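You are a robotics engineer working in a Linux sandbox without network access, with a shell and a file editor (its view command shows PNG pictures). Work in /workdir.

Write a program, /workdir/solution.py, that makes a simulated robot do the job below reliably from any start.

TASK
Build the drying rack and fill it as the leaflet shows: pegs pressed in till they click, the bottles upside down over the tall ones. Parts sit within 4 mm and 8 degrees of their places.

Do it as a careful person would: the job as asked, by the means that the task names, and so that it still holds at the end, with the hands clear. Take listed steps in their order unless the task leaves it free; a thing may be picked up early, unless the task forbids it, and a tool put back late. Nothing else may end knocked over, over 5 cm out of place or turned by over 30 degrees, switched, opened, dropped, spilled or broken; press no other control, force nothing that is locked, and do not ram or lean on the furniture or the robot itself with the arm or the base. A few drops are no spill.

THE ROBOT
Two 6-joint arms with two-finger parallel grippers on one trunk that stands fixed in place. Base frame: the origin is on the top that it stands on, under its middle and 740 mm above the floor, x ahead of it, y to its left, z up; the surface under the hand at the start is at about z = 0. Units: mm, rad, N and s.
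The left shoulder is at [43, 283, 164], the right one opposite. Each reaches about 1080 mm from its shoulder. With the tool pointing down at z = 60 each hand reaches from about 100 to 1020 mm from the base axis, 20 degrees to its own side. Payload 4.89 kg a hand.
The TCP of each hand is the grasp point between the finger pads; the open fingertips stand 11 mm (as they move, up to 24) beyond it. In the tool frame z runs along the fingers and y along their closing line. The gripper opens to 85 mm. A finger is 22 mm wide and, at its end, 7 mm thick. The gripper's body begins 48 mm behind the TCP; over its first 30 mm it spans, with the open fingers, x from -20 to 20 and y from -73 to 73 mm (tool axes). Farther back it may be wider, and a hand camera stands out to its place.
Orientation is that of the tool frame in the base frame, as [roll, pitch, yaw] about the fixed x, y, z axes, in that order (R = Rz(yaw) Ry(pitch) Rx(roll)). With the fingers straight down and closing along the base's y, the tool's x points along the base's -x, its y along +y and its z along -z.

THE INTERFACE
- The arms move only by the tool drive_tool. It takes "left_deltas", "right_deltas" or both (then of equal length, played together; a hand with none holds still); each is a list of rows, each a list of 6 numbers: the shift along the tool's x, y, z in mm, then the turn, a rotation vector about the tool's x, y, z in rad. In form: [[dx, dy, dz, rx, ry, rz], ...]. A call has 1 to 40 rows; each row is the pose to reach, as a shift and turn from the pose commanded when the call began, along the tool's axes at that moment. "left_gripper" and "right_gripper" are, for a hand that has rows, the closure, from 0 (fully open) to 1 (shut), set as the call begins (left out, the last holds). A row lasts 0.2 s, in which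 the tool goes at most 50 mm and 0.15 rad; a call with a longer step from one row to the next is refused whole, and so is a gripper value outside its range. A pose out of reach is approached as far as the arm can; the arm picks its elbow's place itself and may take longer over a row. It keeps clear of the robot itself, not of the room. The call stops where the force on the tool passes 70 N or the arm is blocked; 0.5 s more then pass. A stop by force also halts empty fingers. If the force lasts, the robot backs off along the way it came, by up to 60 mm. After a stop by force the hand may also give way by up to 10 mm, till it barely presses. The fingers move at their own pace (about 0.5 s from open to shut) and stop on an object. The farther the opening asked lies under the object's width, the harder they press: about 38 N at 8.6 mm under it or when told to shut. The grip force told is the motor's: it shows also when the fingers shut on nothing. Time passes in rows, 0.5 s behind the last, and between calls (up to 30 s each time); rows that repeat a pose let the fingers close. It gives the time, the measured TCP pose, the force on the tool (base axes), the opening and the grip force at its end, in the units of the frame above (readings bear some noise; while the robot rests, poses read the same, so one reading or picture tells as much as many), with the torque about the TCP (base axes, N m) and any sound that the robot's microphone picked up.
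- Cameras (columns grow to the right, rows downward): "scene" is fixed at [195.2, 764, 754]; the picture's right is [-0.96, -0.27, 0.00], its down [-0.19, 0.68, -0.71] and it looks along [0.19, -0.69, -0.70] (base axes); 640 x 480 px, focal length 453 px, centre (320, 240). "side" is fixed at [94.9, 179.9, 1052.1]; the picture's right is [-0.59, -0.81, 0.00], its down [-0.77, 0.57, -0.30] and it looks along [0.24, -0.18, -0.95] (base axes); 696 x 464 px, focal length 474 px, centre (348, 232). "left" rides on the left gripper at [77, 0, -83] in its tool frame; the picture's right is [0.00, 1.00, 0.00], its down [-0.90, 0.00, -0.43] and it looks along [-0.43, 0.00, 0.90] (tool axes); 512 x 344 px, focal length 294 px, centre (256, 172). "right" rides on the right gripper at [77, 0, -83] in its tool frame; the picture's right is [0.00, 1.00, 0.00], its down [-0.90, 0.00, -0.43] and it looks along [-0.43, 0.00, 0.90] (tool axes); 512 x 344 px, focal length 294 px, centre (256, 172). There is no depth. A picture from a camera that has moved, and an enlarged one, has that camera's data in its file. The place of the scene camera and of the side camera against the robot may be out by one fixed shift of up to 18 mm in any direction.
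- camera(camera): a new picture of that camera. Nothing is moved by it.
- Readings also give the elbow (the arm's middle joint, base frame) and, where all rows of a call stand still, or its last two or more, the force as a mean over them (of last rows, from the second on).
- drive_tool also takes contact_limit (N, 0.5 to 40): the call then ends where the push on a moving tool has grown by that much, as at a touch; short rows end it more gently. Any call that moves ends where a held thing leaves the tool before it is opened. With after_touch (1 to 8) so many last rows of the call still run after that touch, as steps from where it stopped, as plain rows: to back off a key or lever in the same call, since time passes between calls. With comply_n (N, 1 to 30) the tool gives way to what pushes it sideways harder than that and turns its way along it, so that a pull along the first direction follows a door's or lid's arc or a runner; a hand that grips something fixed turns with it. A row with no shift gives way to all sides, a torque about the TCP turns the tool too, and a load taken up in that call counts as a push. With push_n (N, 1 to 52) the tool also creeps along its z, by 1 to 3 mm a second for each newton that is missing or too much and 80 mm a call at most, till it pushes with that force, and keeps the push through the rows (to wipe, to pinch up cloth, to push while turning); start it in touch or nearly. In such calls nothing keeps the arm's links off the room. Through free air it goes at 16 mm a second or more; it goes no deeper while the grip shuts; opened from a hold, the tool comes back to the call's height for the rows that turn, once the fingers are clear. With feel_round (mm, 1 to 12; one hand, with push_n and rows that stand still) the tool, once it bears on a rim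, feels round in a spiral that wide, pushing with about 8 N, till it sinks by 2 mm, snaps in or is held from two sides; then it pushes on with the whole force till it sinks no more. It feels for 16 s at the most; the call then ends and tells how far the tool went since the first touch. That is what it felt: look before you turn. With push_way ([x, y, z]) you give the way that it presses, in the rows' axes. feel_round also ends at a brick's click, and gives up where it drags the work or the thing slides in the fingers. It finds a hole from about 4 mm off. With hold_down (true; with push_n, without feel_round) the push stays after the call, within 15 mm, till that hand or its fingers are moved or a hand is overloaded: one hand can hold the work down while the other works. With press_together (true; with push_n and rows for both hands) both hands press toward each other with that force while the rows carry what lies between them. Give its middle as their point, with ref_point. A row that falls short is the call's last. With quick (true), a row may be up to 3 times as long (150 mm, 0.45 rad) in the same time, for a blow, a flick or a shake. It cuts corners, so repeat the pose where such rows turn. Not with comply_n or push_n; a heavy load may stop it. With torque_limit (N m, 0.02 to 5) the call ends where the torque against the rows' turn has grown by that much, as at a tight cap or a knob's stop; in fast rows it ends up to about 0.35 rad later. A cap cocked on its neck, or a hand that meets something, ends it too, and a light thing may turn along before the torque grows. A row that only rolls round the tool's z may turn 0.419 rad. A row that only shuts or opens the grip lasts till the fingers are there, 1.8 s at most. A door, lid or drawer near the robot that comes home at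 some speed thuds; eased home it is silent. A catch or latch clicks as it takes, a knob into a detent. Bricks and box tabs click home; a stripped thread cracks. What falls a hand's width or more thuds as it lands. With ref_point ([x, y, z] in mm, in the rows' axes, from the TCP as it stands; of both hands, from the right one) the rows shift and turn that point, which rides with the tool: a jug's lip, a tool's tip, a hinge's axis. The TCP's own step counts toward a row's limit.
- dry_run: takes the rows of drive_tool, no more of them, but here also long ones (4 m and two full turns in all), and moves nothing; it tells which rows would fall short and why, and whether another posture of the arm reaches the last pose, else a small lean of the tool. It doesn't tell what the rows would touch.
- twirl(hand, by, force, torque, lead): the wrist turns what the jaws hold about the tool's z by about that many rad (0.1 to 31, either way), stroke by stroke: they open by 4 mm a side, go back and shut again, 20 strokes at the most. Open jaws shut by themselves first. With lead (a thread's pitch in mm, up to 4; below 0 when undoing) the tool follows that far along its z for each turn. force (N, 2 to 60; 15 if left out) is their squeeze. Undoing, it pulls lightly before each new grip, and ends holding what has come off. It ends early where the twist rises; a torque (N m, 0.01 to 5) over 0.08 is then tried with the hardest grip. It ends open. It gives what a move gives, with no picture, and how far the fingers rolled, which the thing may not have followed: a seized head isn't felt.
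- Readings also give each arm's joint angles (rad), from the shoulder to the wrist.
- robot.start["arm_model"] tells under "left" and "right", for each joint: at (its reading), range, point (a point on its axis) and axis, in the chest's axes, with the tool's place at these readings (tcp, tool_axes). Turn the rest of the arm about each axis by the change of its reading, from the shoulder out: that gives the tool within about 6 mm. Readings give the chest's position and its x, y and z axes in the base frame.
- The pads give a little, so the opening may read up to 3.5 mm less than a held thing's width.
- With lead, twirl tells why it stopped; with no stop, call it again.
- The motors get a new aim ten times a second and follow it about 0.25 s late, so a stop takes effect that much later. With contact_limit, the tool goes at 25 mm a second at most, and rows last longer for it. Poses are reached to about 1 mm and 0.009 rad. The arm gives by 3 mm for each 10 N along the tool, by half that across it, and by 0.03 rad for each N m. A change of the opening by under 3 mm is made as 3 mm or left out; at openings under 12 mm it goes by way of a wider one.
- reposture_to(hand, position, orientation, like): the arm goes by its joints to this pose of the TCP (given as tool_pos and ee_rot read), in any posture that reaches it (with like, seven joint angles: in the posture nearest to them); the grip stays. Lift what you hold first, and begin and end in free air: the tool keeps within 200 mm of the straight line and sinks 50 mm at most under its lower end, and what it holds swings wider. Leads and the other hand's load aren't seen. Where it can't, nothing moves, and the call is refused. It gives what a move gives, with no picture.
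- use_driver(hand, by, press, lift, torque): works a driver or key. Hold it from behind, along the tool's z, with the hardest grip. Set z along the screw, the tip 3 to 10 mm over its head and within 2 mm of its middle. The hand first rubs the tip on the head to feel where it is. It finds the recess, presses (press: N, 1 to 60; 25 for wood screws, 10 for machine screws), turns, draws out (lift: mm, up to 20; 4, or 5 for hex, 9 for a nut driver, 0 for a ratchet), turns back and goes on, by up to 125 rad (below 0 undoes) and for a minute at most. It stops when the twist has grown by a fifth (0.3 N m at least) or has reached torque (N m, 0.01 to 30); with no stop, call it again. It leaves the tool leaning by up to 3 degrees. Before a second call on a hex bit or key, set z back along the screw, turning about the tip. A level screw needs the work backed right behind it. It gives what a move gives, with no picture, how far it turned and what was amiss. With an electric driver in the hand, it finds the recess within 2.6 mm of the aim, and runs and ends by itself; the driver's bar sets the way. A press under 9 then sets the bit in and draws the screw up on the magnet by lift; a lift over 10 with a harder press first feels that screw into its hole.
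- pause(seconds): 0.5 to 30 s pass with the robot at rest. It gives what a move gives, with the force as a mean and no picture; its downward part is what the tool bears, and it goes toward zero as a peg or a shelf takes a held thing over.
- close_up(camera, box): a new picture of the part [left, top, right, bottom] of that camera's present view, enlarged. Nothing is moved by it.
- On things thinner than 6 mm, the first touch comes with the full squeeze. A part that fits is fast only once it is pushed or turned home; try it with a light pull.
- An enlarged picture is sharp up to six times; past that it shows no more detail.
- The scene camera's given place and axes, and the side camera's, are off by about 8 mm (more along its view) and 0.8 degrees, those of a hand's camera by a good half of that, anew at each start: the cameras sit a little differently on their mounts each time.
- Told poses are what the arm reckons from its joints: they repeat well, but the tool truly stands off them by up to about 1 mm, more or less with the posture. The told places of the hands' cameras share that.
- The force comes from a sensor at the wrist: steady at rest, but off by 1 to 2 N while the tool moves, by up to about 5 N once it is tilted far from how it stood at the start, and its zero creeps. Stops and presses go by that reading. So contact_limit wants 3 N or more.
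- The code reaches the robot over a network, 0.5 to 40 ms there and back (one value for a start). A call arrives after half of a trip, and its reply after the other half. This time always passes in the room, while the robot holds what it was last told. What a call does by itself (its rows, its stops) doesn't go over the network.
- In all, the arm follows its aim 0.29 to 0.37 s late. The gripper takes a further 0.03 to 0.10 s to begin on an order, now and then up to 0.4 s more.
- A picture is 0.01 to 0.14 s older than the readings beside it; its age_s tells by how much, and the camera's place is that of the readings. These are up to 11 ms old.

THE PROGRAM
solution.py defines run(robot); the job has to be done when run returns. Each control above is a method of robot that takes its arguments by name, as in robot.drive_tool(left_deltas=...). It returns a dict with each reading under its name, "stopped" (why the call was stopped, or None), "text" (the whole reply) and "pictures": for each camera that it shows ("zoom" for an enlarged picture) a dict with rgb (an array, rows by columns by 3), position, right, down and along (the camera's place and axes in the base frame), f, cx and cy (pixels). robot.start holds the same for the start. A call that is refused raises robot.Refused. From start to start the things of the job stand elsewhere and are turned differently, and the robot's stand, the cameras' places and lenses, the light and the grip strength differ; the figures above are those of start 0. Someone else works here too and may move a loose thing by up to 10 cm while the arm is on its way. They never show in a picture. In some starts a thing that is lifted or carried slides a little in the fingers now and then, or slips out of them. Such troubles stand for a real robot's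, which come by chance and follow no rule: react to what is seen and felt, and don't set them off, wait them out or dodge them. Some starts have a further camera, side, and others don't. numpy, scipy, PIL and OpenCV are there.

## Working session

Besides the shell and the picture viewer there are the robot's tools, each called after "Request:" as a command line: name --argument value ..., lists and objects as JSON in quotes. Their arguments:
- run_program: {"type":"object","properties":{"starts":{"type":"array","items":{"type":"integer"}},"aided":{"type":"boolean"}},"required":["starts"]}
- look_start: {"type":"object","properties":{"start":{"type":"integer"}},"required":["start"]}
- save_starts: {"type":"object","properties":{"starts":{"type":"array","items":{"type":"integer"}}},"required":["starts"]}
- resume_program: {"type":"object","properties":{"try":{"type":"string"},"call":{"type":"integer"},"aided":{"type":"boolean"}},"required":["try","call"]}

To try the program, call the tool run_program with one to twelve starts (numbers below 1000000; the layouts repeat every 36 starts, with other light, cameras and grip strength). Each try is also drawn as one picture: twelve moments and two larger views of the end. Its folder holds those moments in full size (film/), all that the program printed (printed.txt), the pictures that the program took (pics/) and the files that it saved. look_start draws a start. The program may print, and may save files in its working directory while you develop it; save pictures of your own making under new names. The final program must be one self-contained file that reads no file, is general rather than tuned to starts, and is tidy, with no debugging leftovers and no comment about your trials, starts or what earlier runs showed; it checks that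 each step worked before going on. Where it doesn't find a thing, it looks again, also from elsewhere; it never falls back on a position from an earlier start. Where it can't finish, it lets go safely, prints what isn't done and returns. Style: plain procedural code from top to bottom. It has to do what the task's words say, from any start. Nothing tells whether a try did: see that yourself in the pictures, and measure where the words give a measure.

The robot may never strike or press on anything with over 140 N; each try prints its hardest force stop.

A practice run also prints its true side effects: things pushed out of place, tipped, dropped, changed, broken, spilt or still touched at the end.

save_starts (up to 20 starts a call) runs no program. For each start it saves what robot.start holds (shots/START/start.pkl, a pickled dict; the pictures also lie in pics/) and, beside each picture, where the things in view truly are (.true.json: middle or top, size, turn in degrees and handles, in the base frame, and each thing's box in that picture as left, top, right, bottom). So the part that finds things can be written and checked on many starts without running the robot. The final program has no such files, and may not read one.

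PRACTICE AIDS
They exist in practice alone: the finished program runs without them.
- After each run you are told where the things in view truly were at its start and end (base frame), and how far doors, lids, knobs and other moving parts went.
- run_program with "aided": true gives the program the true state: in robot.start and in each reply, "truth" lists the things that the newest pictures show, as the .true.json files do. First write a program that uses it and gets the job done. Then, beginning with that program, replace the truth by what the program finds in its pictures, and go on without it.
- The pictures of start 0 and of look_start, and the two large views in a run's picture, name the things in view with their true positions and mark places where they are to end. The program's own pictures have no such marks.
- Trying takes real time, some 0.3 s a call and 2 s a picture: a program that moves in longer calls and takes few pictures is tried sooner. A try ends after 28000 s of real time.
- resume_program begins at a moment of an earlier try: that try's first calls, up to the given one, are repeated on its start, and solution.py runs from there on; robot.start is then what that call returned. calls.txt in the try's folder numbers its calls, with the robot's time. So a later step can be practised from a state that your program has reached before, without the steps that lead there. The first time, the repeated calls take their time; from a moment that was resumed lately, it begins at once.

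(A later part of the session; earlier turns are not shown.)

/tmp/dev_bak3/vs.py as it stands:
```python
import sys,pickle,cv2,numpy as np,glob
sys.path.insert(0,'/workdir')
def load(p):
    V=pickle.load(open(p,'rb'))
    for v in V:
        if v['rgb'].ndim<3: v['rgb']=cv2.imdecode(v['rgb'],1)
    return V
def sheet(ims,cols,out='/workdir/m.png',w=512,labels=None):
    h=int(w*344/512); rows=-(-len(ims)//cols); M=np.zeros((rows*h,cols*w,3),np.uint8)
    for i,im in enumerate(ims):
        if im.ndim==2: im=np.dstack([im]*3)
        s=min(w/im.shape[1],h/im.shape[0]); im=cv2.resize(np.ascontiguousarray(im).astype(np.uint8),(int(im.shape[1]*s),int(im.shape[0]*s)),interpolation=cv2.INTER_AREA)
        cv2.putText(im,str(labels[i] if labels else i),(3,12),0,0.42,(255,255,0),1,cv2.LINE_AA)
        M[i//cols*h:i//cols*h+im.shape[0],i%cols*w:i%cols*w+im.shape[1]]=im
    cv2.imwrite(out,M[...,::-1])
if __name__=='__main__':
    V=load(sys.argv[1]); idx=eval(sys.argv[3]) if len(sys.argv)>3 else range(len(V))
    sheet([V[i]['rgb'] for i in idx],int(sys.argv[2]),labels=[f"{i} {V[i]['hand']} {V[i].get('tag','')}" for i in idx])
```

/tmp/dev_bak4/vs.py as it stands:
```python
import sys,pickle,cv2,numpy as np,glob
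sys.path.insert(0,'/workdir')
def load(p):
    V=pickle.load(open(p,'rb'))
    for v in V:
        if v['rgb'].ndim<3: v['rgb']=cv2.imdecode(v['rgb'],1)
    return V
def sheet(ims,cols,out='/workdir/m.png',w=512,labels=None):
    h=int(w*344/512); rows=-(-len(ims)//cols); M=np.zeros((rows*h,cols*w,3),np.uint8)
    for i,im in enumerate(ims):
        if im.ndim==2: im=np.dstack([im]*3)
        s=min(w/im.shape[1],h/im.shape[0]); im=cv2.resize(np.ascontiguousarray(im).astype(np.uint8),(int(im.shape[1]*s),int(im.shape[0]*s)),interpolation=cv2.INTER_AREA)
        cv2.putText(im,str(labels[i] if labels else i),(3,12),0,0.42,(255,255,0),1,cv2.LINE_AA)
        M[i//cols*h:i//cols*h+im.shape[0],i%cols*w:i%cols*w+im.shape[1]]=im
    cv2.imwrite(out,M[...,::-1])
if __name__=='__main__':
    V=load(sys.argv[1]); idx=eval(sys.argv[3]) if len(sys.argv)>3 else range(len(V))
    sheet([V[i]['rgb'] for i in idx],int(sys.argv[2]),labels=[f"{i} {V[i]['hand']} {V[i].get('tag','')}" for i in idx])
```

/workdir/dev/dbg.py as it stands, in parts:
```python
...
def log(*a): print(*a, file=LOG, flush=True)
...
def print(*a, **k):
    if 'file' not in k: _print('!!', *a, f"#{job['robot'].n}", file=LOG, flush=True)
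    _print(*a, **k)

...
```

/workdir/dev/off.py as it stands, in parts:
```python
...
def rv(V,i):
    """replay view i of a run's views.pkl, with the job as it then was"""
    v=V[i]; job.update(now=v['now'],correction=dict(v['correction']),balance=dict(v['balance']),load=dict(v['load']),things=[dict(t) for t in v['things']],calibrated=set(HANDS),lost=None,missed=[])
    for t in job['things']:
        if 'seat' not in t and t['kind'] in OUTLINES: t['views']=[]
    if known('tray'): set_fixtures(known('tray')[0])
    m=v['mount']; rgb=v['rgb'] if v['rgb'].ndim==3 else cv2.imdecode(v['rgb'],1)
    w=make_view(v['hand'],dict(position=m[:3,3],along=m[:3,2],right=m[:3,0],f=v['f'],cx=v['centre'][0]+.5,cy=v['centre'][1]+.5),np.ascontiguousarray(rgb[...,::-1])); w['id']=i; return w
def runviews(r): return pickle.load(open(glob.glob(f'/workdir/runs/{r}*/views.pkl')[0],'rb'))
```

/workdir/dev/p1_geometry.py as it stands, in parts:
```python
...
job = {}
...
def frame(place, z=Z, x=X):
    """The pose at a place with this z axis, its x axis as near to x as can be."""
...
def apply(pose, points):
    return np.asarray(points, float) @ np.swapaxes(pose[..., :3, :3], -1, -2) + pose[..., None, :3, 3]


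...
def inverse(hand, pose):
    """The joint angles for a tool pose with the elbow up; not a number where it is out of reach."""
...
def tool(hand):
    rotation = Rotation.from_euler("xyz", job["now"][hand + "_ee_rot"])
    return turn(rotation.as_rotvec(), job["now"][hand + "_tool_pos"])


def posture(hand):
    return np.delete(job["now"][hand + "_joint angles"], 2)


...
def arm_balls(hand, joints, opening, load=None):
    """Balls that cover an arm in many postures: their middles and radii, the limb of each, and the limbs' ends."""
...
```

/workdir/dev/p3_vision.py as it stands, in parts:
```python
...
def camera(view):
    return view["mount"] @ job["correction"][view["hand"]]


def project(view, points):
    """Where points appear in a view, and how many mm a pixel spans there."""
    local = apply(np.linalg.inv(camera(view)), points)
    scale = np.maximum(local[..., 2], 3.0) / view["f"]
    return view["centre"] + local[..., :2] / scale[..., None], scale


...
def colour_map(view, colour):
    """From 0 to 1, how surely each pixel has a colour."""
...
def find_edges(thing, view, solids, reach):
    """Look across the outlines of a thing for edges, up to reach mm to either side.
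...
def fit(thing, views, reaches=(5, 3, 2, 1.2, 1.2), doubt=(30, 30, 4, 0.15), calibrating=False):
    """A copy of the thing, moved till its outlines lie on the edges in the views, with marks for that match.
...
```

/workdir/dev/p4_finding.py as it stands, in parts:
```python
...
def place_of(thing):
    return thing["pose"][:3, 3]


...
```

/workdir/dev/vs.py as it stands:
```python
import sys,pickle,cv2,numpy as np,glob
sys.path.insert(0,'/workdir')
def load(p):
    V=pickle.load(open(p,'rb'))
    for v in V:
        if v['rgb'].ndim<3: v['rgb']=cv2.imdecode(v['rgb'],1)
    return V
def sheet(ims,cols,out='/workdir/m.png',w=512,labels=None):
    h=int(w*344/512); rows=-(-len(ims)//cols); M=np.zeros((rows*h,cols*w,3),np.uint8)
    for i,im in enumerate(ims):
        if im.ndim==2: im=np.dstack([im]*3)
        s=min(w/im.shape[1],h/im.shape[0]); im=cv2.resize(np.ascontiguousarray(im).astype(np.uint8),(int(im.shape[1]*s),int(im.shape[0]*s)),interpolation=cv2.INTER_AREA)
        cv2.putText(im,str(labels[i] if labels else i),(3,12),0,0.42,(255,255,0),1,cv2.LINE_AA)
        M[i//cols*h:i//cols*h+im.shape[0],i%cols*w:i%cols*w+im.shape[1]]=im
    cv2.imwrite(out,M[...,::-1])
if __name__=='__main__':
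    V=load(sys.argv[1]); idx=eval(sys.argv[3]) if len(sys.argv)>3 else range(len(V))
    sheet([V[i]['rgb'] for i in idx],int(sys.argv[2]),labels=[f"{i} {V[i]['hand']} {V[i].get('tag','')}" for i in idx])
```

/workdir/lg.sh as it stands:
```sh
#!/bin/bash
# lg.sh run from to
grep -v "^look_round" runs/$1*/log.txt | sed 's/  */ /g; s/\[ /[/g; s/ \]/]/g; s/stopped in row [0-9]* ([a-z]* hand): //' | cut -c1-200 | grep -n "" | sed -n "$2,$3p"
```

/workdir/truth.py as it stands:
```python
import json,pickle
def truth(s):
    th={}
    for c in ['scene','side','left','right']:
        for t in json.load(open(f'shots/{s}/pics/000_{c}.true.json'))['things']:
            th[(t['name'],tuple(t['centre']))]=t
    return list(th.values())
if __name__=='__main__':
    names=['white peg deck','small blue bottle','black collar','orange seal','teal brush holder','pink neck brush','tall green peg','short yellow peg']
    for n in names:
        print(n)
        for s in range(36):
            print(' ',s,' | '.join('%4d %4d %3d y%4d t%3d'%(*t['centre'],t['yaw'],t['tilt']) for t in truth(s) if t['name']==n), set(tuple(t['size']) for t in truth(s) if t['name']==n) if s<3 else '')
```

View /workdir/runs/020_start3/film.png

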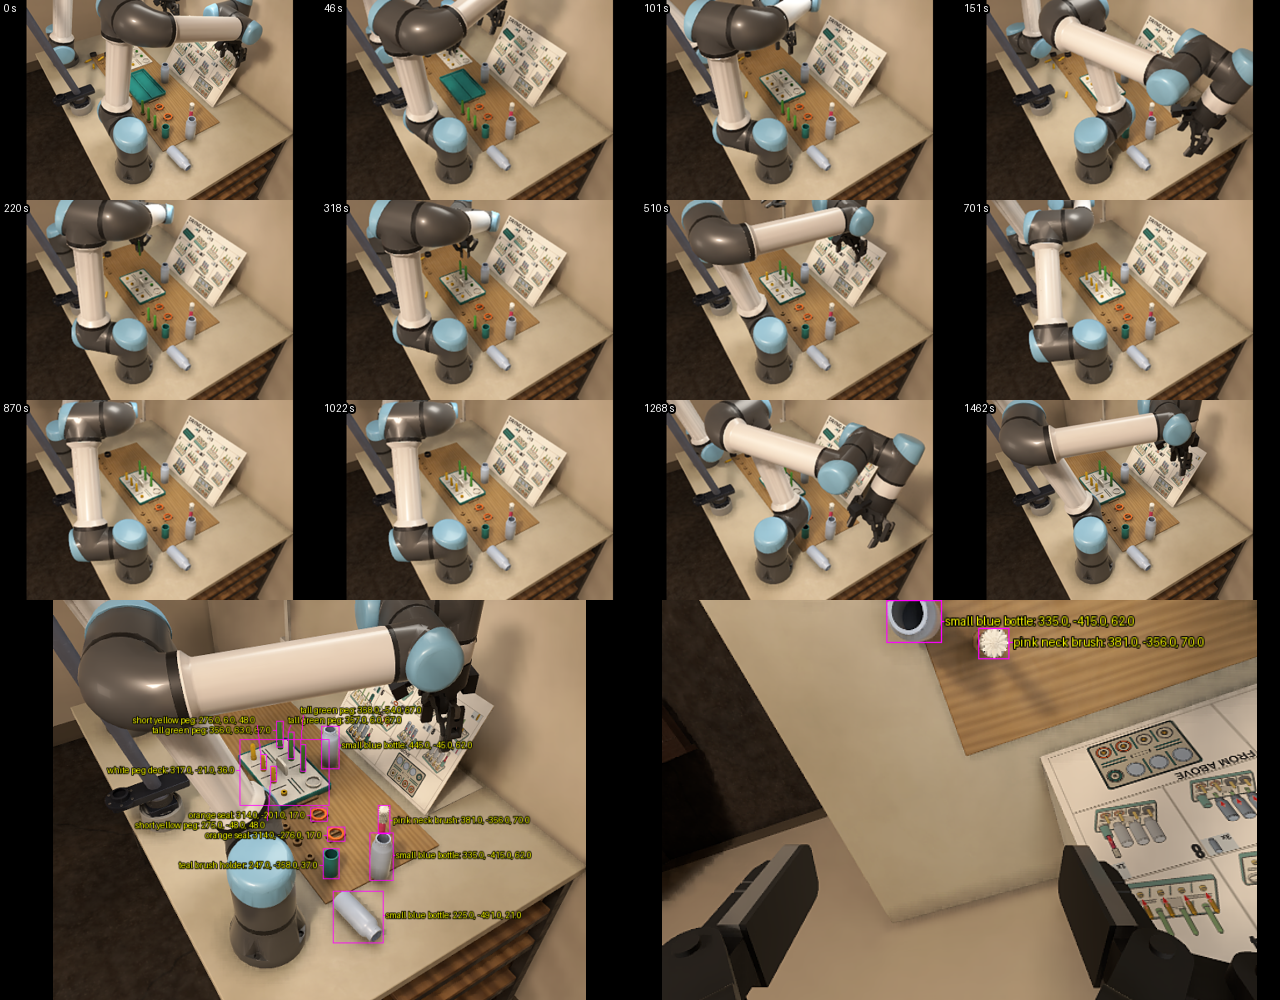

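```bash
cd /workdir; cat > dev/t9.py <<'E'
exec(open('/workdir/dev/off.py').read())
import re
for r in ('020_start13','020_start3','020_start28'):
    V=runviews(r)
    for l in open(f'runs/{r}/log.txt'):
        m=re.match(r"\s+#(\d+) (\w+) .*pos \[(.*?)\].*gap ([\d.]+).*would meet the (robot's body|other arm)",l)
        if not m or 'row 1 ' in l or "limit': 5" not in l: continue
        n,h,p,g=int(m[1]),m[2],np.array(m[3].split(),float),float(m[4])
        v=[v for v in V if v['call']<n][-1]; job['now']=v['now']; T=tool(h); T[:3,3]=p
        q=inverse(h,T); P,R,L,limbs=arm_balls(h,q,g)
        P=P[0]; d=np.hypot(P[:,0]-60,P[:,1]-420)-R; ok=(L>4)&(P[:,2]<260)
        i=np.argmin(np.where(ok,d,1e3))
        loc=apply(np.linalg.inv(T),P[i:i+1])[0]
        fi=np.argmin(np.where(L==9,d,1e3))
        print(r[4:],n,h,m[5][:5],p,'z',T[:3,2],'x',T[:3,0],f'closest {d[i]:.0f} at {P[i]} r{R[i]} local {loc} | finger {d[fi]:.0f} {P[fi]}', 'lq',posture('left')[:3])
E
python3 dev/t9.py | sed 's/  */ /g; s/\[ /[/g; s/ \]/]/g'; python3 - <<'E'
import pickle
s=pickle.load(open('/workdir/shots/0/start.pkl','rb')); print(s.keys()); print(s['arm_model']['left'])
E
```

```text
start13 360 left robot [170.2 366. 51.9] z [-0.6 0.37 -0.71] x [-0.61 0.37 0.7] closest 98 at [143.57 369.63 42.42] r0.0 local [11. -10.8 23.97] | finger 98 [143.57 369.63 42.42] lq [0.07 -0.18 2.52]
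start13 383 right robot [166.1 368.8 82.1] z [-0.38 0.23 -0.9] x [0.76 -0.47 -0.44] closest 97 at [143.11 370.47 65.44] r0.0 local [-11. 10.6 23.99] | finger 97 [143.11 370.47 65.44] lq [-2.5 -0.35 1.85]
start13 416 left robot [170.8 365.2 54.6] z [-0.61 0.37 -0.7] x [0.6 -0.37 -0.71] closest 98 at [144.02 368.9 45.57] r0.0 local [-11. 10.8 23.97] | finger 98 [144.02 368.9 45.57] lq [0.07 -0.17 2.51]
start13 440 right robot [169.8 366.1 49.7] z [-0.61 0.37 -0.7] x [0.6 -0.37 -0.71] closest 97 at [143.16 370.07 40.74] r0.0 local [-11. 10.4 24.01] | finger 97 [143.16 370.07 40.74] lq [-0.17 -1.05 2.16]
start13 474 left robot [168.5 366.8 73.9] z [-0.5 0.3 -0.82] x [0.7 -0.43 -0.58] closest 97 at [143.54 369.74 60.71] r0.0 local [-11. 10.4 24.01] | finger 97 [143.54 369.74 60.71] lq [-0.04 -0.45 2.62]
start13 501 right robot [170. 365.7 50.8] z [-0.59 0.36 -0.72] x [-0.62 0.38 0.69] closest 98 at [143.56 369.51 41.03] r0.0 local [11. -10.6 23.99] | finger 98 [143.56 369.51 41.03] lq [-0.14 -1.04 2.16]
start13 532 right robot [168.7 366.7 53.1] z [-0.49 0.3 -0.82] x [0.69 -0.43 -0.58] closest 98 at [143.67 369.62 39.92] r0.0 local [-11. 10.6 23.99] | finger 98 [143.67 369.62 39.92] lq [-2.51 -0.35 1.85]
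start13 560 right robot [168.2 367.1 58.1] z [-0.49 0.3 -0.82] x [-0.7 0.43 0.57] closest 89 at [159.95 372.65 184.22] r22.0 local [80. -0. -98.] | finger 97 [143.29 370.01 44.68] lq [0.35 -1.04 2.17]
start13 655 left robot [168.6 366.5 73.7] z [-0.49 0.3 -0.82] x [0.7 -0.43 -0.58] closest 98 at [143.61 369.37 60.42] r0.0 local [-11. 10.6 23.99] | finger 98 [143.61 369.37 60.42] lq [-0.03 -0.45 2.62]
start13 680 left robot [170.3 365.8 51.6] z [-0.59 0.37 -0.72] x [-0.61 0.38 0.69] closest 98 at [143.79 369.68 41.89] r0.0 local [11. -10.8 23.97] | finger 98 [143.79 369.68 41.89] lq [0.07 -0.19 2.52]
start13 717 right robot [168.5 366.8 74.1] z [-0.49 0.29 -0.82] x [0.7 -0.42 -0.57] closest 98 at [143.59 369.59 60.79] r0.0 local [-11. 10.4 24.01] | finger 98 [143.59 369.59 60.79] lq [-2.5 -0.35 1.85]
start3 531 right robot [161.8 346.6 65.2] z [-0.4 -0.1 -0.91] x [0.89 0.21 -0.41] closest 98 at [159.8 381.52 93.12] r9.0 local [-6. -34.4 -27.99] | finger 98 [141.92 365.92 50.5] lq [-2.5 -0.35 1.85]
start3 677 right robot [162.2 347.4 66.6] z [-0.42 -0.1 -0.9] x [-0.88 -0.21 0.43] closest 86 at [133.03 340.3 189.49] r22.0 local [80. -0. -98.] | finger 98 [142.01 366.83 52.27] lq [-2.5 -0.35 1.84]
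start3 821 right robot [164.6 347. 56.8] z [-0.57 -0.13 -0.81] x [-0.79 -0.19 0.59] closest 98 at [142.06 365.84 45.5] r0.0 local [7.5 23.55 19.5] | finger 98 [142.06 365.84 45.5] lq [-2.5 -0.35 1.86]
start3 965 right robot [164.3 347.5 57.] z [-0.56 -0.14 -0.82] x [0.79 0.19 -0.58] closest 98 at [142. 365.99 45.33] r0.0 local [-7.5 -23.2 19.52] | finger 98 [142. 365.99 45.33] lq [-2.5 -0.35 1.85]
dict_keys(['stopped', 'text', 'time', 'left_tool_pos', 'left_ee_rot', 'left_contact_force', 'left_moment', 'left_finger_gap', 'left_grip_force', 'left_joint angles', 'left_elbow', 'right_tool_pos', 'right_ee_rot', 'right_contact_force', 'right_moment', 'right_finger_gap', 'right_grip_force', 'right_joint angles', 'right_elbow', 'chest position', 'chest axes', 'pictures', 'arm_model'])
{'at': [0.12619, -0.04102, 0.0, 1.68861, 1.64777, 1.57062, 0.12619], 'range': [[-2.96706, 2.96706], [-1.65806, 1.95477], [0.0, 0.0], [0.03491, 2.86234], [-1.15192, 4.76475], [-2.96706, 2.96706], [-3.05433, 3.05433]], 'point': [[60.0, 420.0, 0.0], [42.6, 283.1, 0.0], [42.6, 283.1, 0.0], [41.8, 415.2, 424.7], [429.6, 366.0, 394.6], [413.6, 240.0, 394.6], [512.8, 227.4, 294.6]], 'axis': [[0.0, 0.0, -1.0], [0.1259, 0.992, 0.0], [0.0, 0.0, 0.0], [0.1259, 0.992, 0.0], [-0.1259, -0.992, 0.0], [0.992, -0.1259, 0.0001], [-0.0001, 0.0002, 1.0]], 'slides': [False, False, False, False, False, False, False], 'tcp': [512.8, 227.4, 152.6], 'tool_axes': [[-1.0, 0.0, -0.0001], [0.0, 1.0, -0.0002], [0.0001, -0.0002, -1.0]]}
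```

View /workdir/shots/13/pics/000_scene.png

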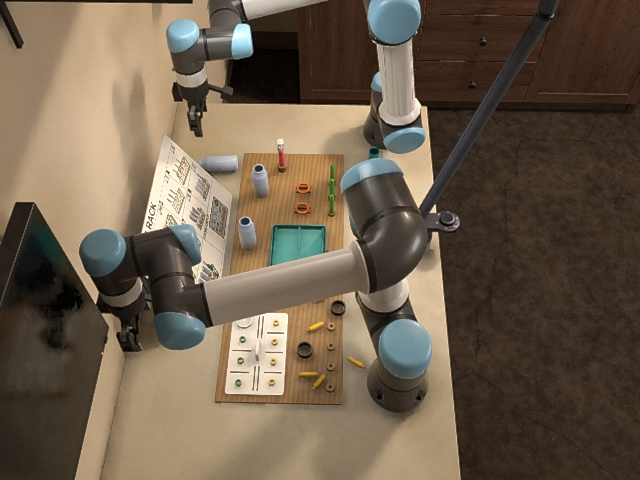

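```bash
cd /workdir; grep -n "scan" runs/020_start3/log.txt | sed "s/'//g; s/ peg//g" | awk '{k=$0; sub(/^[^{]*/,"",k); if(k!=p) print; p=k}' | cut -c1-150 | head -40; echo; grep -n "scan" runs/020_start13/log.txt | sed "s/'//g; s/ peg//g" | awk '{k=$0; sub(/^[^{]*/,"",k); if(k!=p) print; p=k}' | cut -c1-150 | head -30; ./lg.sh 020_start13 436 466
```

```text
1:  scan v0 left {deck: 1}
12:  scan v7 left {yellow: 2, collar: 2, deck: 1}
14:  scan v8 left {yellow: 3, collar: 2, deck: 1}
41:  scan v21 left {yellow: 4, collar: 2}
43:  scan v23 left {yellow: 4, collar: 3}
44:  scan v24 right {green: 3, yellow: 4, holder: 1, collar: 4, seal: 2}
45:  scan v25 right {green: 3, yellow: 4, holder: 1, collar: 4, seal: 2, bottle: 2, brush: 1}
51:  scan v31 left {green: 3, yellow: 4, holder: 1, collar: 2, seal: 2, bottle: 2, brush: 1}
52:  scan v32 left {green: 3, yellow: 4, holder: 1, collar: 3, seal: 2, bottle: 2, brush: 1}
53:  scan v33 left {green: 3, yellow: 4, holder: 1, collar: 2, seal: 2, bottle: 2, brush: 1}
55:  scan v35 right {green: 2, yellow: 4, holder: 1, collar: 2, seal: 2, bottle: 2, brush: 1}
57:  scan v37 right {green: 3, yellow: 4, holder: 1, collar: 2, seal: 2, bottle: 2, brush: 1}
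60:  scan v40 right {green: 3, yellow: 4, holder: 1, collar: 3, seal: 2, bottle: 2, brush: 1}
61:  scan v41 right {green: 3, yellow: 4, holder: 1, collar: 4, seal: 2, bottle: 2, brush: 1}
86:  scan v48 right {green: 2, yellow: 4, holder: 1, collar: 3, seal: 2, bottle: 2, brush: 1}
110:  scan v54 left {green: 1, yellow: 4, holder: 1, collar: 3, seal: 2, bottle: 2, brush: 1}
133:  scan v60 left {yellow: 4, holder: 1, collar: 3, seal: 2, bottle: 2, brush: 1}
160:  scan v68 right {yellow: 3, holder: 1, collar: 3, seal: 2, bottle: 2, brush: 1}
162:  scan v69 right {yellow: 3, holder: 1, collar: 4, seal: 2, bottle: 2, brush: 1}
183:  scan v76 right {yellow: 2, holder: 1, collar: 4, seal: 2, bottle: 2, brush: 1}
185:  scan v77 right {yellow: 2, holder: 1, collar: 5, seal: 2, bottle: 2, brush: 1}
213:  scan v86 right {yellow: 1, holder: 1, collar: 4, seal: 2, bottle: 2, brush: 1}
226:  scan v92 left {yellow: 1, holder: 1, collar: 3, seal: 2, bottle: 2, brush: 1}
227:  scan v93 left {yellow: 1, holder: 1, collar: 2, seal: 2, bottle: 2, brush: 1}
228:  scan v94 left {yellow: 1, holder: 1, collar: 4, seal: 2, bottle: 2, brush: 1}
229:  scan v95 left {yellow: 1, holder: 1, collar: 3, seal: 2, bottle: 2, brush: 1}
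230:  scan v96 right {yellow: 1, holder: 1, collar: 4, seal: 2, bottle: 2, brush: 1}
232:  scan v98 right {yellow: 1, holder: 1, collar: 5, seal: 2, bottle: 2, brush: 1}
235:  scan v101 right {yellow: 1, holder: 1, collar: 6, seal: 2, bottle: 2, brush: 1}
236:  scan v102 left {yellow: 1, holder: 1, collar: 5, seal: 2, bottle: 2, brush: 1}
237:  scan v103 left {yellow: 1, holder: 1, collar: 6, seal: 2, bottle: 2, brush: 1}
239:  scan v105 left {yellow: 1, holder: 1, collar: 4, seal: 2, bottle: 2, brush: 1}
241:  scan v107 left {yellow: 1, holder: 1, collar: 5, seal: 1, bottle: 2, brush: 1}
242:  scan v108 right {yellow: 1, holder: 1, collar: 4, seal: 1, bottle: 2, brush: 1}
243:  scan v109 right {yellow: 1, holder: 1, collar: 3, seal: 2, bottle: 2, brush: 1}
270:  scan v119 left {yellow: 1, holder: 1, collar: 4, seal: 2, bottle: 2, brush: 1}
272:  scan v121 left {yellow: 1, holder: 1, collar: 3, seal: 2, bottle: 2, brush: 1}
274:  scan v123 left {yellow: 1, holder: 1, collar: 6, seal: 2, bottle: 2, brush: 1}
275:  scan v124 left {yellow: 1, holder: 1, collar: 4, seal: 2, bottle: 2, brush: 1}
278:  scan v127 right {yellow: 1, holder: 1, collar: 5, seal: 2, bottle: 2, brush: 1}

1:  scan v0 left {deck: 1}
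14:  scan v8 left {yellow: 3, collar: 2, deck: 1}
18:  scan v9 left {yellow: 4, collar: 2, deck: 1}
47:  scan v23 left {yellow: 4, collar: 2, seal: 1, bottle: 1}
48:  scan v24 left {yellow: 4, collar: 3, seal: 1, bottle: 1}
50:  scan v26 right {green: 3, yellow: 4, holder: 1, collar: 3, seal: 2, bottle: 3, brush: 1}
53:  scan v29 right {green: 3, yellow: 4, holder: 1, collar: 4, seal: 2, bottle: 3, brush: 1}
79:  scan v37 right {green: 2, yellow: 4, holder: 1, collar: 3, seal: 2, bottle: 3, brush: 1}
100:  scan v43 right {green: 1, yellow: 4, holder: 1, collar: 3, seal: 2, bottle: 3, brush: 1}
123:  scan v49 left {yellow: 4, holder: 1, collar: 3, seal: 2, bottle: 3, brush: 1}
152:  scan v57 left {yellow: 3, holder: 1, collar: 3, seal: 2, bottle: 3, brush: 1}
188:  scan v68 left {yellow: 3, holder: 1, collar: 4, seal: 2, bottle: 3, brush: 1}
283:  scan v101 left {yellow: 3, holder: 1, collar: 3, seal: 2, bottle: 3, brush: 1}
308:  scan v108 right {yellow: 2, holder: 1, collar: 3, seal: 2, bottle: 3, brush: 1}
387:  scan v136 right {yellow: 1, holder: 1, collar: 2, seal: 2, bottle: 3, brush: 1}
419:  scan v145 left {holder: 1, collar: 2, seal: 2, bottle: 3, brush: 1}
440:  scan v153 right {collar: 2, seal: 2, bottle: 3, brush: 1}
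462:  scan v161 left {collar: 1, seal: 2, bottle: 3, brush: 1}
436:checkpoint 8 call 898 time 1324.0
437:take ['collar', (-42, 81)] #898 t1324
438: plan collar [203.49 213.63 3.16] z[0.12 0.04 0.99] m0.61: None
439: plan collar [290.83 343.13 14.84] z[0. -0. 1.] m0.64: right put lean 0 pitch 0 grip [0. 0. 14.47] open 47.4
440: scan v153 right {'collar': 2, 'seal': 2, 'bottle': 3, 'brush': 1}
441: plan collar [203.49 213.63 3.16] z[0.12 0.04 0.99] m0.61: None
442: plan collar [290.64 342.16 12.36] z[-0.05 0.01 1.] m0.48: right put lean 3 pitch 0 grip [0. 0. 17.47] open 47.4
443: scan v154 right {'collar': 2, 'seal': 2, 'bottle': 3, 'brush': 1}
444: fit take collar v[155] [289.83 340.75 14.02] d[-0.01 -0.15 0.29] 1.4deg m0.72 s1.00 
445: fit take collar v[138, 153, 155] [289.89 340.84 13.89] d[0.04 -0.06 0.15] 0.7deg m0.59 s1.00 
446: fit take collar v[156] [290.17 340.72 14.04] d[0.28 -0.12 0.15] 0.4deg m0.77 s1.00 
447: fit take collar v[138, 153, 155, 156] [289.93 340.73 14.17] d[0.05 -0.1 0.27] 0.3deg m0.64 s1.00 
448: close right True err [0.38 -0.72 0.11] gap 40.0 grip 27.8 F [-0.3, 0.3, 1.3]
449:put ['right', (-42, 81)] #921 t1369
450: fit check_grip collar v[157] [274.72 159.08 148.59] d[0.07 -0.16 -0.45] 0.4deg m0.92 s0.76 
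451: fit refit_deck deck v[158] [317.4 78.82 23.54] d[-0.22 0. -0.01] 0.0deg m0.75 s0.57 
452: #933 right {'contact_limit': 5.0} pos [274. 159.5 48.7] F [-0.4 0.2 0.2] gap 40.0 grip 27.8 | touch
453: let go at [274.35 159.74 31.34] tilt 0.2 lean 0 F [-0.4, 0.2, 0.2]
454: fit refit_deck deck v[159] [317.51 78.84 23.53] d[0.1 0.02 -0.01] 0.0deg m0.76 s0.64 
455: fit is_seated collar v[159] [273.83 159.67 32.5] d[-0.98 0.21 -0.04] 0.0deg m0.62 s0.94 
456: seated collar (-42, 81) True
457:checkpoint 9 call 940 time 1391.1
458:take ['collar', (-42, 27)] #940 t1391
459: plan collar [203.49 213.63 3.16] z[0.12 0.04 0.99] m0.61: None
460: scan v160 left {'collar': 2, 'seal': 2, 'bottle': 3, 'brush': 1}
461: plan collar [209.26 220.69 24.23] z[-0.95 0.28 -0.12] m0.53: left hand over lean 5 pitch 102 grip [8.8 0. 15.34] open 47.4
462: scan v161 left {'collar': 1, 'seal': 2, 'bottle': 3, 'brush': 1}
463:!! Trouble: the collar is no longer where it was. #950
464:!! aborted too many troubles #950
465:end 950 1404.5
```

```bash
cd /workdir; ./lg.sh 020_start28 1 2000 | grep -v -E "scan|push_n|fit take|checkpoint|refit_deck|calibrate" | grep -B5 -A7 '!!' | cut -c1-180
```

```text
61: fit check_grip green peg v[33] [358.75 63.69 182.32] d[-1.07 -0.98 -0.66] 1.4deg m0.24 s0.34 
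62: fit find_in_hand green peg v[33, 34] [361.55 67.84 175.] d[1.73 3.07 -7.88] 4.8deg m0.34 s0.37 
63: fit find_in_hand green peg v[33, 34] [361.54 67.82 172.39] d[1.72 3.04 -10.49] 4.9deg m0.35 s0.38 
64: fit find_in_hand green peg v[33, 34] [360.95 66.54 161.44] d[1.13 1.76 -11.44] 2.7deg m0.50 s0.45 
65: fit find_in_hand green peg v[33, 34] [360.47 66.04 145.38] d[0.65 1.27 -17.5] 1.8deg m0.80 s0.59 
66:!! Trouble: the green peg has slid in the right hand. #182
67:put ['right', (40, 84)] #182 t169
68: fit check_grip green peg v[35] [358.01 61.91 183.31] d[-0.37 -0.24 0.47] 0.5deg m0.87 s0.53 
70: #193 right {'contact_limit': 5.0} pos [358.6 61.6 117.5] F [0. 0.2 0.8] gap 12.4 grip 29.7 | touch
79: let go at [360.58 62.41 65.27] tilt 0.6 lean 2 F [0.4, 1.5, 3.2]
81:take ['green peg', (40, 26)] #204 t213
82: plan green peg [229.63 -245.04 49.91] z[0. 0. 1.] m0.89: right put lean 0 pitch 0 grip [0. 0. 6.2] open 20.2
84: plan green peg [229.64 -244.77 50.85] z[0.01 -0. 1.] m0.90: right put lean 0 pitch 0 grip [0. 0. 6.2] open 20.2
--
202: #440 right {'contact_limit': 5.0} pos [278.2 -50.1 85.8] F [-0.5 0.4 0.6] gap 12.4 grip 30.1 | touch
207: let go at [277.57 -50.36 48.26] tilt 0.3 lean 0 F [-0.1, 0.1, 3.8]
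209:take ['yellow peg', (-42, -81)] #447 t633
210: plan yellow peg [199.92 368.44 12.24] z[-0.74 0.67 -0.03] m0.90: right hand over lean 11 pitch 102 grip [-5.87 0. 22.44] open 21.0
212: plan yellow peg [199.77 368.35 11.58] z[-0.74 0.67 -0.03] m0.85: right hand over lean 10 pitch 102 grip [-5.87 0. 22.44] open 21.0
214:!! Trouble: things have been moved near the yellow peg. #460
215: #461 right {'contact_limit': 15} pos [221.7 347.4 210.1] F [0.3 -0.7 0.2] gap 20.8 grip 0.0 | right hand out of reach, approached as far as the arm can: row 17 (row 17: the ar
216:take ['yellow peg', (-42, -81)] #461 t662
217: plan yellow peg [199.89 368.24 11.6] z[-0.74 0.67 -0.03] m0.85: right hand over lean 10 pitch 102 grip [-8.8 0. 23.07] open 21.0
219: plan yellow peg [199.9 368.26 11.89] z[-0.74 0.67 -0.02] m0.90: right hand over lean 11 pitch 102 grip [-5.87 0. 22.44] open 21.0
225: close right True err [-0.14 0.39 -0.12] gap 12.8 grip 30.1 F [0.3, -0.6, 1.0]
226:hand_over ['right'] #477 t683
227: fit find_in_hand yellow peg v[79, 80] [339.92 -129.09 347.97] d[0.13 0.56 0.29] 1.5deg m0.91 s0.65 
--
238: let go at [277.6 -104.08 48.15] tilt 0.5 lean 1 F [2.4, -2.1, 2.7]
240:take ['holder', (40, -85)] #506 t730
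241: plan holder [281.36 -344.98 35.22] z[0.01 -0.01 1.] m0.89: left put lean 1 pitch 0 grip [0. 0. 5.47] open 40.5
244: plan holder [279.41 -343.77 36.92] z[0. 0. 1.] m0.90: right put lean 15 pitch 15 grip [1.75 0. 4.7] open 40.5
247: plan holder [279.1 -344.04 37.95] z[0.01 -0.01 1.] m0.84: right put lean 16 pitch 15 grip [1.75 0. 4.7] open 40.5
252:!! Trouble: the holder is no longer where it was. #535
253:survey [] #536 t767
255:take ['holder', (40, -85)] #541 t769
256: plan holder [327.88 -318.47 38.49] z[0.01 -0.01 1.] m0.82: right put lean 1 pitch 0 grip [0. 0. 5.47] open 40.5
259: plan holder [328.12 -318.54 37.61] z[-0. 0. 1.] m0.89: right put lean 0 pitch 0 grip [0. 0. 6.47] open 40.5
265: close right True err [-0.28 -0.32 -0.47] gap 32.8 grip 26.3 F [-0.5, 0.0, 1.3]
266:put ['right', (40, -85)] #566 t797
267: fit check_grip holder v[96] [358.98 -107.51 169.39] d[-0.2 -0.17 -0.17] 0.3deg m0.85 s0.60 
--
297: plan collar [176.19 232.29 11.5] z[-0.29 -0.1 0.95] m0.69: right put lean 18 pitch 0 grip [0. 0. 14.47] open 47.4
303: close right True err [-0.26 0.25 -0.65] gap 40.0 grip 26.5 F [-1.2, 1.0, 1.5]
304:put ['right', (-42, 27)] #634 t880
305: fit check_grip collar v[110] [275.66 5.19 147.99] d[0.06 0.23 -0.2] 3.8deg m0.91 s0.73 
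306: fit find_in_hand collar v[110, 111] [275.04 5.61 149.2] d[-0.58 0.63 0.92] 5.4deg m0.82 s0.72 
307:!! Trouble: the collar has slid in the right hand. #638
308: #639 left {'contact_limit': 15} pos [275.9 173.8 199.5] F [0.6 -2.4 1.1] gap 85.2 grip 0.1 | left hand out of reach, approached as far as the arm can: row 21 (row 21: the arm 
309:put ['right', (-42, 27)] #639 t893
310: fit check_grip collar v[112] [278.64 0.21 147.14] d[0.03 0.15 -0.92] 0.9deg m0.93 s0.72 
312: #647 right {'contact_limit': 5.0} pos [277.4 4.4 46.3] F [-0.2 0. 2.3] gap 39.6 grip 25.9 | touch
313: let go at [277.31 4.57 32.05] tilt 0.1 lean 5 F [-0.2, 0.0, 2.3]
315: fit is_seated collar v[114] [277.79 4.39 32.29] d[1.09 -0.23 -0.] 0.0deg m0.67 s0.91 
316: seated collar (-42, 27) True
318:take ['seal', (-42, -27)] #654 t911
319: plan seal [314.7 -203.11 16.05] z[0.02 0.03 1.] m0.72: right put lean 2 pitch 0 grip [0. 0. 14.47] open 47.4
321: plan seal [314.64 -200.9 17.03] z[-0.01 0. 1.] m0.77: right put lean 1 pitch 0 grip [0. 0. 12.47] open 47.4
327: close right True err [0.09 0.28 -0.53] gap 29.2 grip 8.6 F [-0.8, 0.7, 1.6]
328: #674 right {} pos [313.9 -200.7 77.5] F [-0.6 0.2 -0.1] gap 26.4 grip 0.1 | the held thing left the tool; the commanded pose is now the measured one
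329:!! Trouble: the right arm was stopped: the held thing left the tool; the commanded pose is now the measured one. #674
330:!! Trouble: the seal has slipped out of the right hand. #674
331: #675 left {'contact_limit': 15} pos [276.4 187.7 240.8] F [0.5 -1.9 1.4] gap 85.2 grip 0.0 | left hand out of reach, approached as far as the arm can: row 14 (row 14: the arm 
332:survey [] #676 t946
334:take ['seal', (-42, -27)] #681 t948
335: plan seal [314.16 -201.06 18.08] z[0.01 0.01 1.] m0.94: right put lean 1 pitch 0 grip [0. 0. 14.47] open 47.4
337: plan seal [314.2 -200.95 16.74] z[-0.01 0.02 1.] m0.92: right put lean 1 pitch 0 grip [0. 0. 13.47] open 47.4
343: close right True err [0.11 -0.01 -0.45] gap 25.6 grip 2.4 F [-0.7, 0.0, 0.9]
344:put ['right', (-42, -27)] #701 t973
--
495: fit is_seated brush v[167] [357.34 -108.99 90.39] d[-0.7 -2.17 0.01] 0.0deg m0.59 s0.45 
496: seated brush (40, -85) True
498: fit is_seated holder v[168] [358.46 -107.8 54.13] d[0.24 -0.47 0.] 0.0deg m0.77 s0.64 
499: seated holder (40, -85) True
500:clear_hands [] #945 t1302
501:!! The rack is built and filled. #947
502:end 947 1309.5
```

```bash
cd /workdir; cat > /tmp/a.py <<'E'
exec(open('/workdir/dev/off.py').read())
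for r in ('020_start3','020_start13','020_start28'):
    V=runviews(r); seen=[]
    for i,v in enumerate(V):
        for t in v['things']:
            if t['kind']=='collar' and 'seat' not in t and not any(np.linalg.norm(place_of(t)-p)<25 for p in seen):
                seen.append(place_of(t)); print(r[4:],i-1,place_of(t).round(),t['pose'][:3,2].round(1),round(t['match'],2),round(t['in sight'],2))
V=runviews('020_start3')
for i in range(21,43):
    v=rv(V,i); p,s=project(v,[(225,-491,22.)]); p=p[0]
    if 0<p[0]<1024 and 0<p[1]<688: print(i,v['hand'],p,s,v['robot'][int(p[1]),int(p[0])],v['smooth'][int(p[1]),int(p[0])]*job['balance'][v['hand']],colour_map(v,'blue')[int(p[1]),int(p[0])])
E
python3 /tmp/a.py | sed 's/  */ /g; s/\[ /[/g; s/ \]/]/g'; cat dev/vs.py
```

```text
start3 7 [286. 339. 13.] [0. 0. 1.] 0.77 1.0
start3 7 [220. 382. 15.] [0. 0.3 1.] 0.51 0.96
start3 24 [338. -494. 19.] [0.8 0.5 -0.1] 0.51 0.48
start3 25 [92. -641. 20.] [0. 0.9 -0.3] 0.76 0.56
start3 30 [306. -651. 20.] [0. 1. 0.] 0.6 1.0
start3 36 [448. -45. 16.] [0. 0.1 1.] 0.58 1.0
start3 41 [258. -649. 20.] [1. 0. 0.] 0.56 1.0
start3 69 [459. 407. 20.] [-0.3 0.9 0.4] 0.81 0.69
start3 94 [381. 871. 20.] [-0.9 0.5 -0.1] 0.59 1.0
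start3 94 [254. 649. 20.] [-0.9 0.5 -0.1] 0.63 1.0
start3 98 [48. 74. 20.] [1. -0.1 0.2] 0.69 0.61
start3 123 [305. 640. 20.] [0. 1. -0.1] 0.6 1.0
start3 150 [646. 604. 20.] [-0.4 0.9 0.] 0.59 0.56
start3 152 [206. 616. 20.] [0. 1. -0.] 0.65 1.0
start3 205 [587. 612. 20.] [1. 0. 0.2] 0.51 1.0
start3 216 [291. 614. 19.] [-0. 1. -0.1] 0.56 0.79
start3 229 [394. -647. 20.] [1. 0. 0.] 0.57 1.0
start13 8 [296. 348. 23.] [0.7 0.7 0.1] 0.51 1.0
start13 8 [206. 219. 10.] [0. 0. 1.] 0.53 1.0
start13 29 [600. -550. 20.] [1. -0. 0.1] 0.5 1.0
start13 30 [583. 710. 20.] [1. 0. 0.1] 0.51 1.0
start28 7 [191. 82. 10.] [-0.1 -0. 1.] 0.8 1.0
start28 25 [495. -653. 20.] [1. -0. 0.2] 0.51 1.0
start28 28 [576. 605. 20.] [-0. 1. 0.2] 0.53 0.68
start28 65 [170. 228. 7.] [-0.2 -0. 1.] 0.84 1.0
start28 161 [594. -667. 20.] [0.8 0.5 0.3] 0.9 0.58
25 right [516.62 489.84] [0.72] False [178.03 184.92 197.74] 1.0
26 right [174.5 407.52] [0.71] False [208.97 213.3 226.56] 1.0
27 right [62.28 6.11] [0.66] False [197.04 203.91 219.59] 1.0
30 right [721.7 191.25] [0.68] False [192.8 197.59 211.89] 1.0
36 right [416.13 58.3] [0.54] False [169.77 173.05 181.37] 1.0
37 right [208.07 554.91] [0.53] True [42.76 34.6 26.91] 0.0
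41 right [711.86 318.5] [0.55] False [186.54 189.2 196.38] 1.0
import sys,pickle,cv2,numpy as np,glob
sys.path.insert(0,'/workdir')
def load(p):
    V=pickle.load(open(p,'rb'))
    for v in V:
        if v['rgb'].ndim<3: v['rgb']=cv2.imdecode(v['rgb'],1)
    return V
def sheet(ims,cols,out='/workdir/m.png',w=512,labels=None):
    h=int(w*344/512); rows=-(-len(ims)//cols); M=np.zeros((rows*h,cols*w,3),np.uint8)
    for i,im in enumerate(ims):
        if im.ndim==2: im=np.dstack([im]*3)
        s=min(w/im.shape[1],h/im.shape[0]); im=cv2.resize(np.ascontiguousarray(im).astype(np.uint8),(int(im.shape[1]*s),int(im.shape[0]*s)),interpolation=cv2.INTER_AREA)
        cv2.putText(im,str(labels[i] if labels else i),(3,12),0,0.42,(255,255,0),1,cv2.LINE_AA)
        M[i//cols*h:i//cols*h+im.shape[0],i%cols*w:i%cols*w+im.shape[1]]=im
    cv2.imwrite(out,M[...,::-1])
if __name__=='__main__':
    V=load(sys.argv[1]); idx=eval(sys.argv[3]) if len(sys.argv)>3 else range(len(V))
    sheet([V[i]['rgb'] for i in idx],int(sys.argv[2]),labels=[f"{i} {V[i]['hand']} {V[i].get('tag','')}" for i in idx])
```

```bash
cd /workdir; cat > /tmp/a.py <<'E'
exec(open('/workdir/dev/off.py').read())
def crop(v,p,half=70,colour=None):
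    q,s=project(v,[p]); q=q[0]; h=int(half/s[0]*0.75); 
    M=np.float32([[160/(2*h),0,-(q[0]-h)*160/(2*h)],[0,160/(2*h),-(q[1]-h)*160/(2*h)]])
    a=cv2.warpAffine(v['rgb'],M,(160,160),flags=cv2.INTER_CUBIC); b=cv2.warpAffine(np.uint8(colour_map(v,colour)*255*(1-.6*v['robot'])),M,(160,160))
    return np.hstack([a,np.dstack([b]*3)])
ims=[];lab=[]
V=runviews('020_start3')
for i in (25,26,30,41): ims.append(crop(rv(V,i),(225,-491,22.),110,'blue')); lab.append(i)
for i,p in ((7,(220,382,15)),(30,(306,-651,20)),(36,(448,-45,16)),(69,(459,407,20))): ims.append(crop(rv(V,i),p,70,'black')); lab.append(i)
V=runviews('020_start13')
for i,p in ((8,(291,343,15)),(8,(208,222,15)),(153,(291,343,15)),(155,(291,343,15)),(160,(208,222,15)),(161,(208,222,15)),(9,(208,222,15)),(159,(274,160,32))): ims.append(crop(rv(V,i),p,60,'black')); lab.append(i)
M=np.vstack([np.hstack(ims[k:k+4]) for k in range(0,16,4)])
cv2.imwrite('/workdir/m.png',M[...,::-1])
E
python3 /tmp/a.py
```

```text
(no output)
```

View /workdir/m.png

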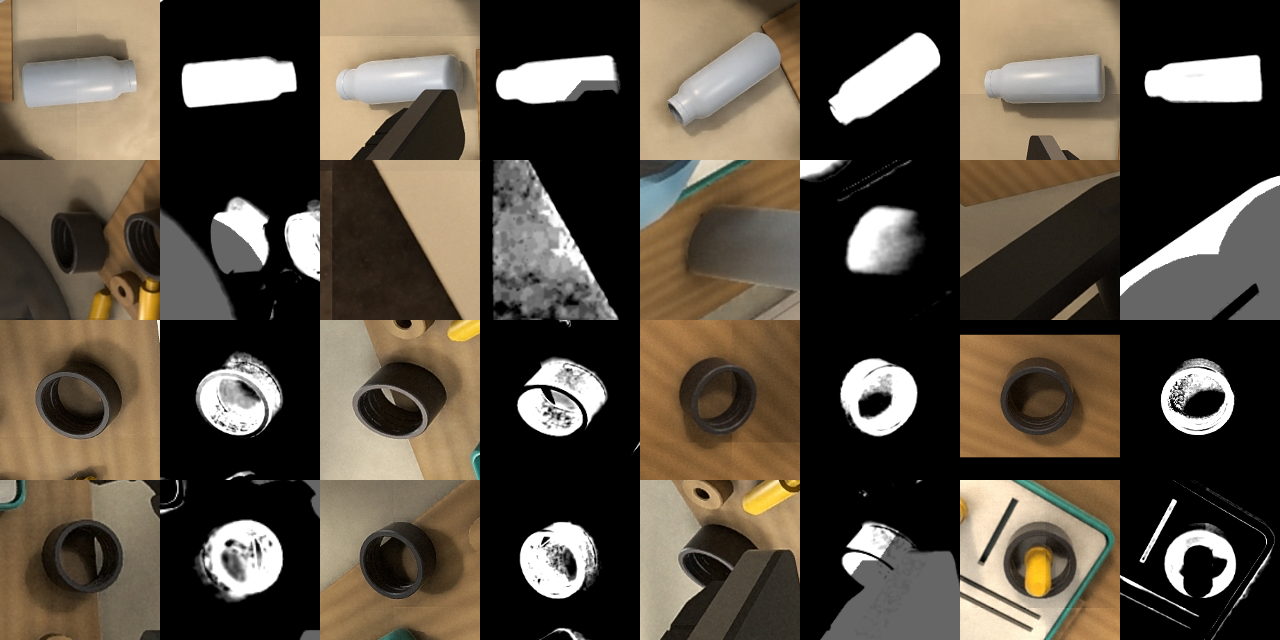

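```bash
cd /workdir; cat >> dev/off.py <<'E'
def crop(v,p,half=70,colour=None,things=()):
    q,s=project(v,[p]); q=q[0]; h=half/s[0]*0.75
    M=np.float32([[160/(2*h),0,-(q[0]-h)*160/(2*h)],[0,160/(2*h),-(q[1]-h)*160/(2*h)]])
    a=cv2.warpAffine(v['rgb'],M,(160,160),flags=cv2.INTER_CUBIC)
    b=np.dstack([cv2.warpAffine(np.uint8(colour_map(v,colour)*255*(1-.6*v['robot'])),M,(160,160))]*3) if colour else a.copy()
    for t in things:
        P=find_edges(t,v,[],1.2)[0]
        for x in (project(v,P)[0]@M[:,:2].T+M[:,2] if len(P) else ()): cv2.circle(b,tuple(np.int32(x*8)),6,(255,0,0),-1,cv2.LINE_AA,3)
    return np.hstack([a,b])
def grid(ims,labels=None,cols=4):
    ims=[np.ascontiguousarray(i) for i in ims]
    for i,im in enumerate(ims): cv2.putText(im,str(labels[i] if labels else i),(3,12),0,0.42,(255,255,0),1,cv2.LINE_AA)
    ims=ims+[0*ims[0]]*(-len(ims)%cols)
    cv2.imwrite('/workdir/m.png',np.vstack([np.hstack(ims[k:k+cols]) for k in range(0,len(ims),cols)])[...,::-1])
def sees(v,p,b=20):
    q=project(v,[p])[0][0]; H,W=v['rgb'].shape[:2]
    return b<q[0]<W-b and b<q[1]<H-b and not v['robot'][int(q[1]),int(q[0])] and apply(np.linalg.inv(camera(v)),[p])[0,2]>0
E
cat > /tmp/a.py <<'E'
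exec(open('/workdir/dev/off.py').read())
ims=[];lab=[]
V=runviews('020_start3'); p=(446,-44,62.)
print([(t['kind'],place_of(t).round()) for t in V[43]['things'] if t['kind'] in('bottle','leaflet')])
for i in range(13,62):
    v=rv(V,i)
    if sees(v,p) and v['rgb'].shape[1]>600 and len(ims)<12:
        t={'kind':'bottle','pose':frame(p,-Z)}; f=fit(t,[v]); ims.append(crop(v,p,110,'blue',[f])); lab.append(f"{i} m{f['match']:.2f} s{f['in sight']:.2f}")
grid(ims,lab)
from truth import truth
P=[]
for s in range(36):
    T=truth(s); seal=max([t['centre'] for t in T if 'seal' in t['name']],key=lambda c:c[1]); tp=np.array([seal[0]+5,seal[1]+180,0])
    P+=[np.array(t['centre'])-tp for t in T]
P=np.array(P); print(P.min(0),P.max(0))
E
python3 /tmp/a.py
```

```text
[('leaflet', array([ 599., -126.,  138.])), ('bottle', array([ 226., -490.,   22.])), ('bottle', array([ 337., -415.,   64.]))]
[-268. -486.    6.] [261. 430.  70.]
```

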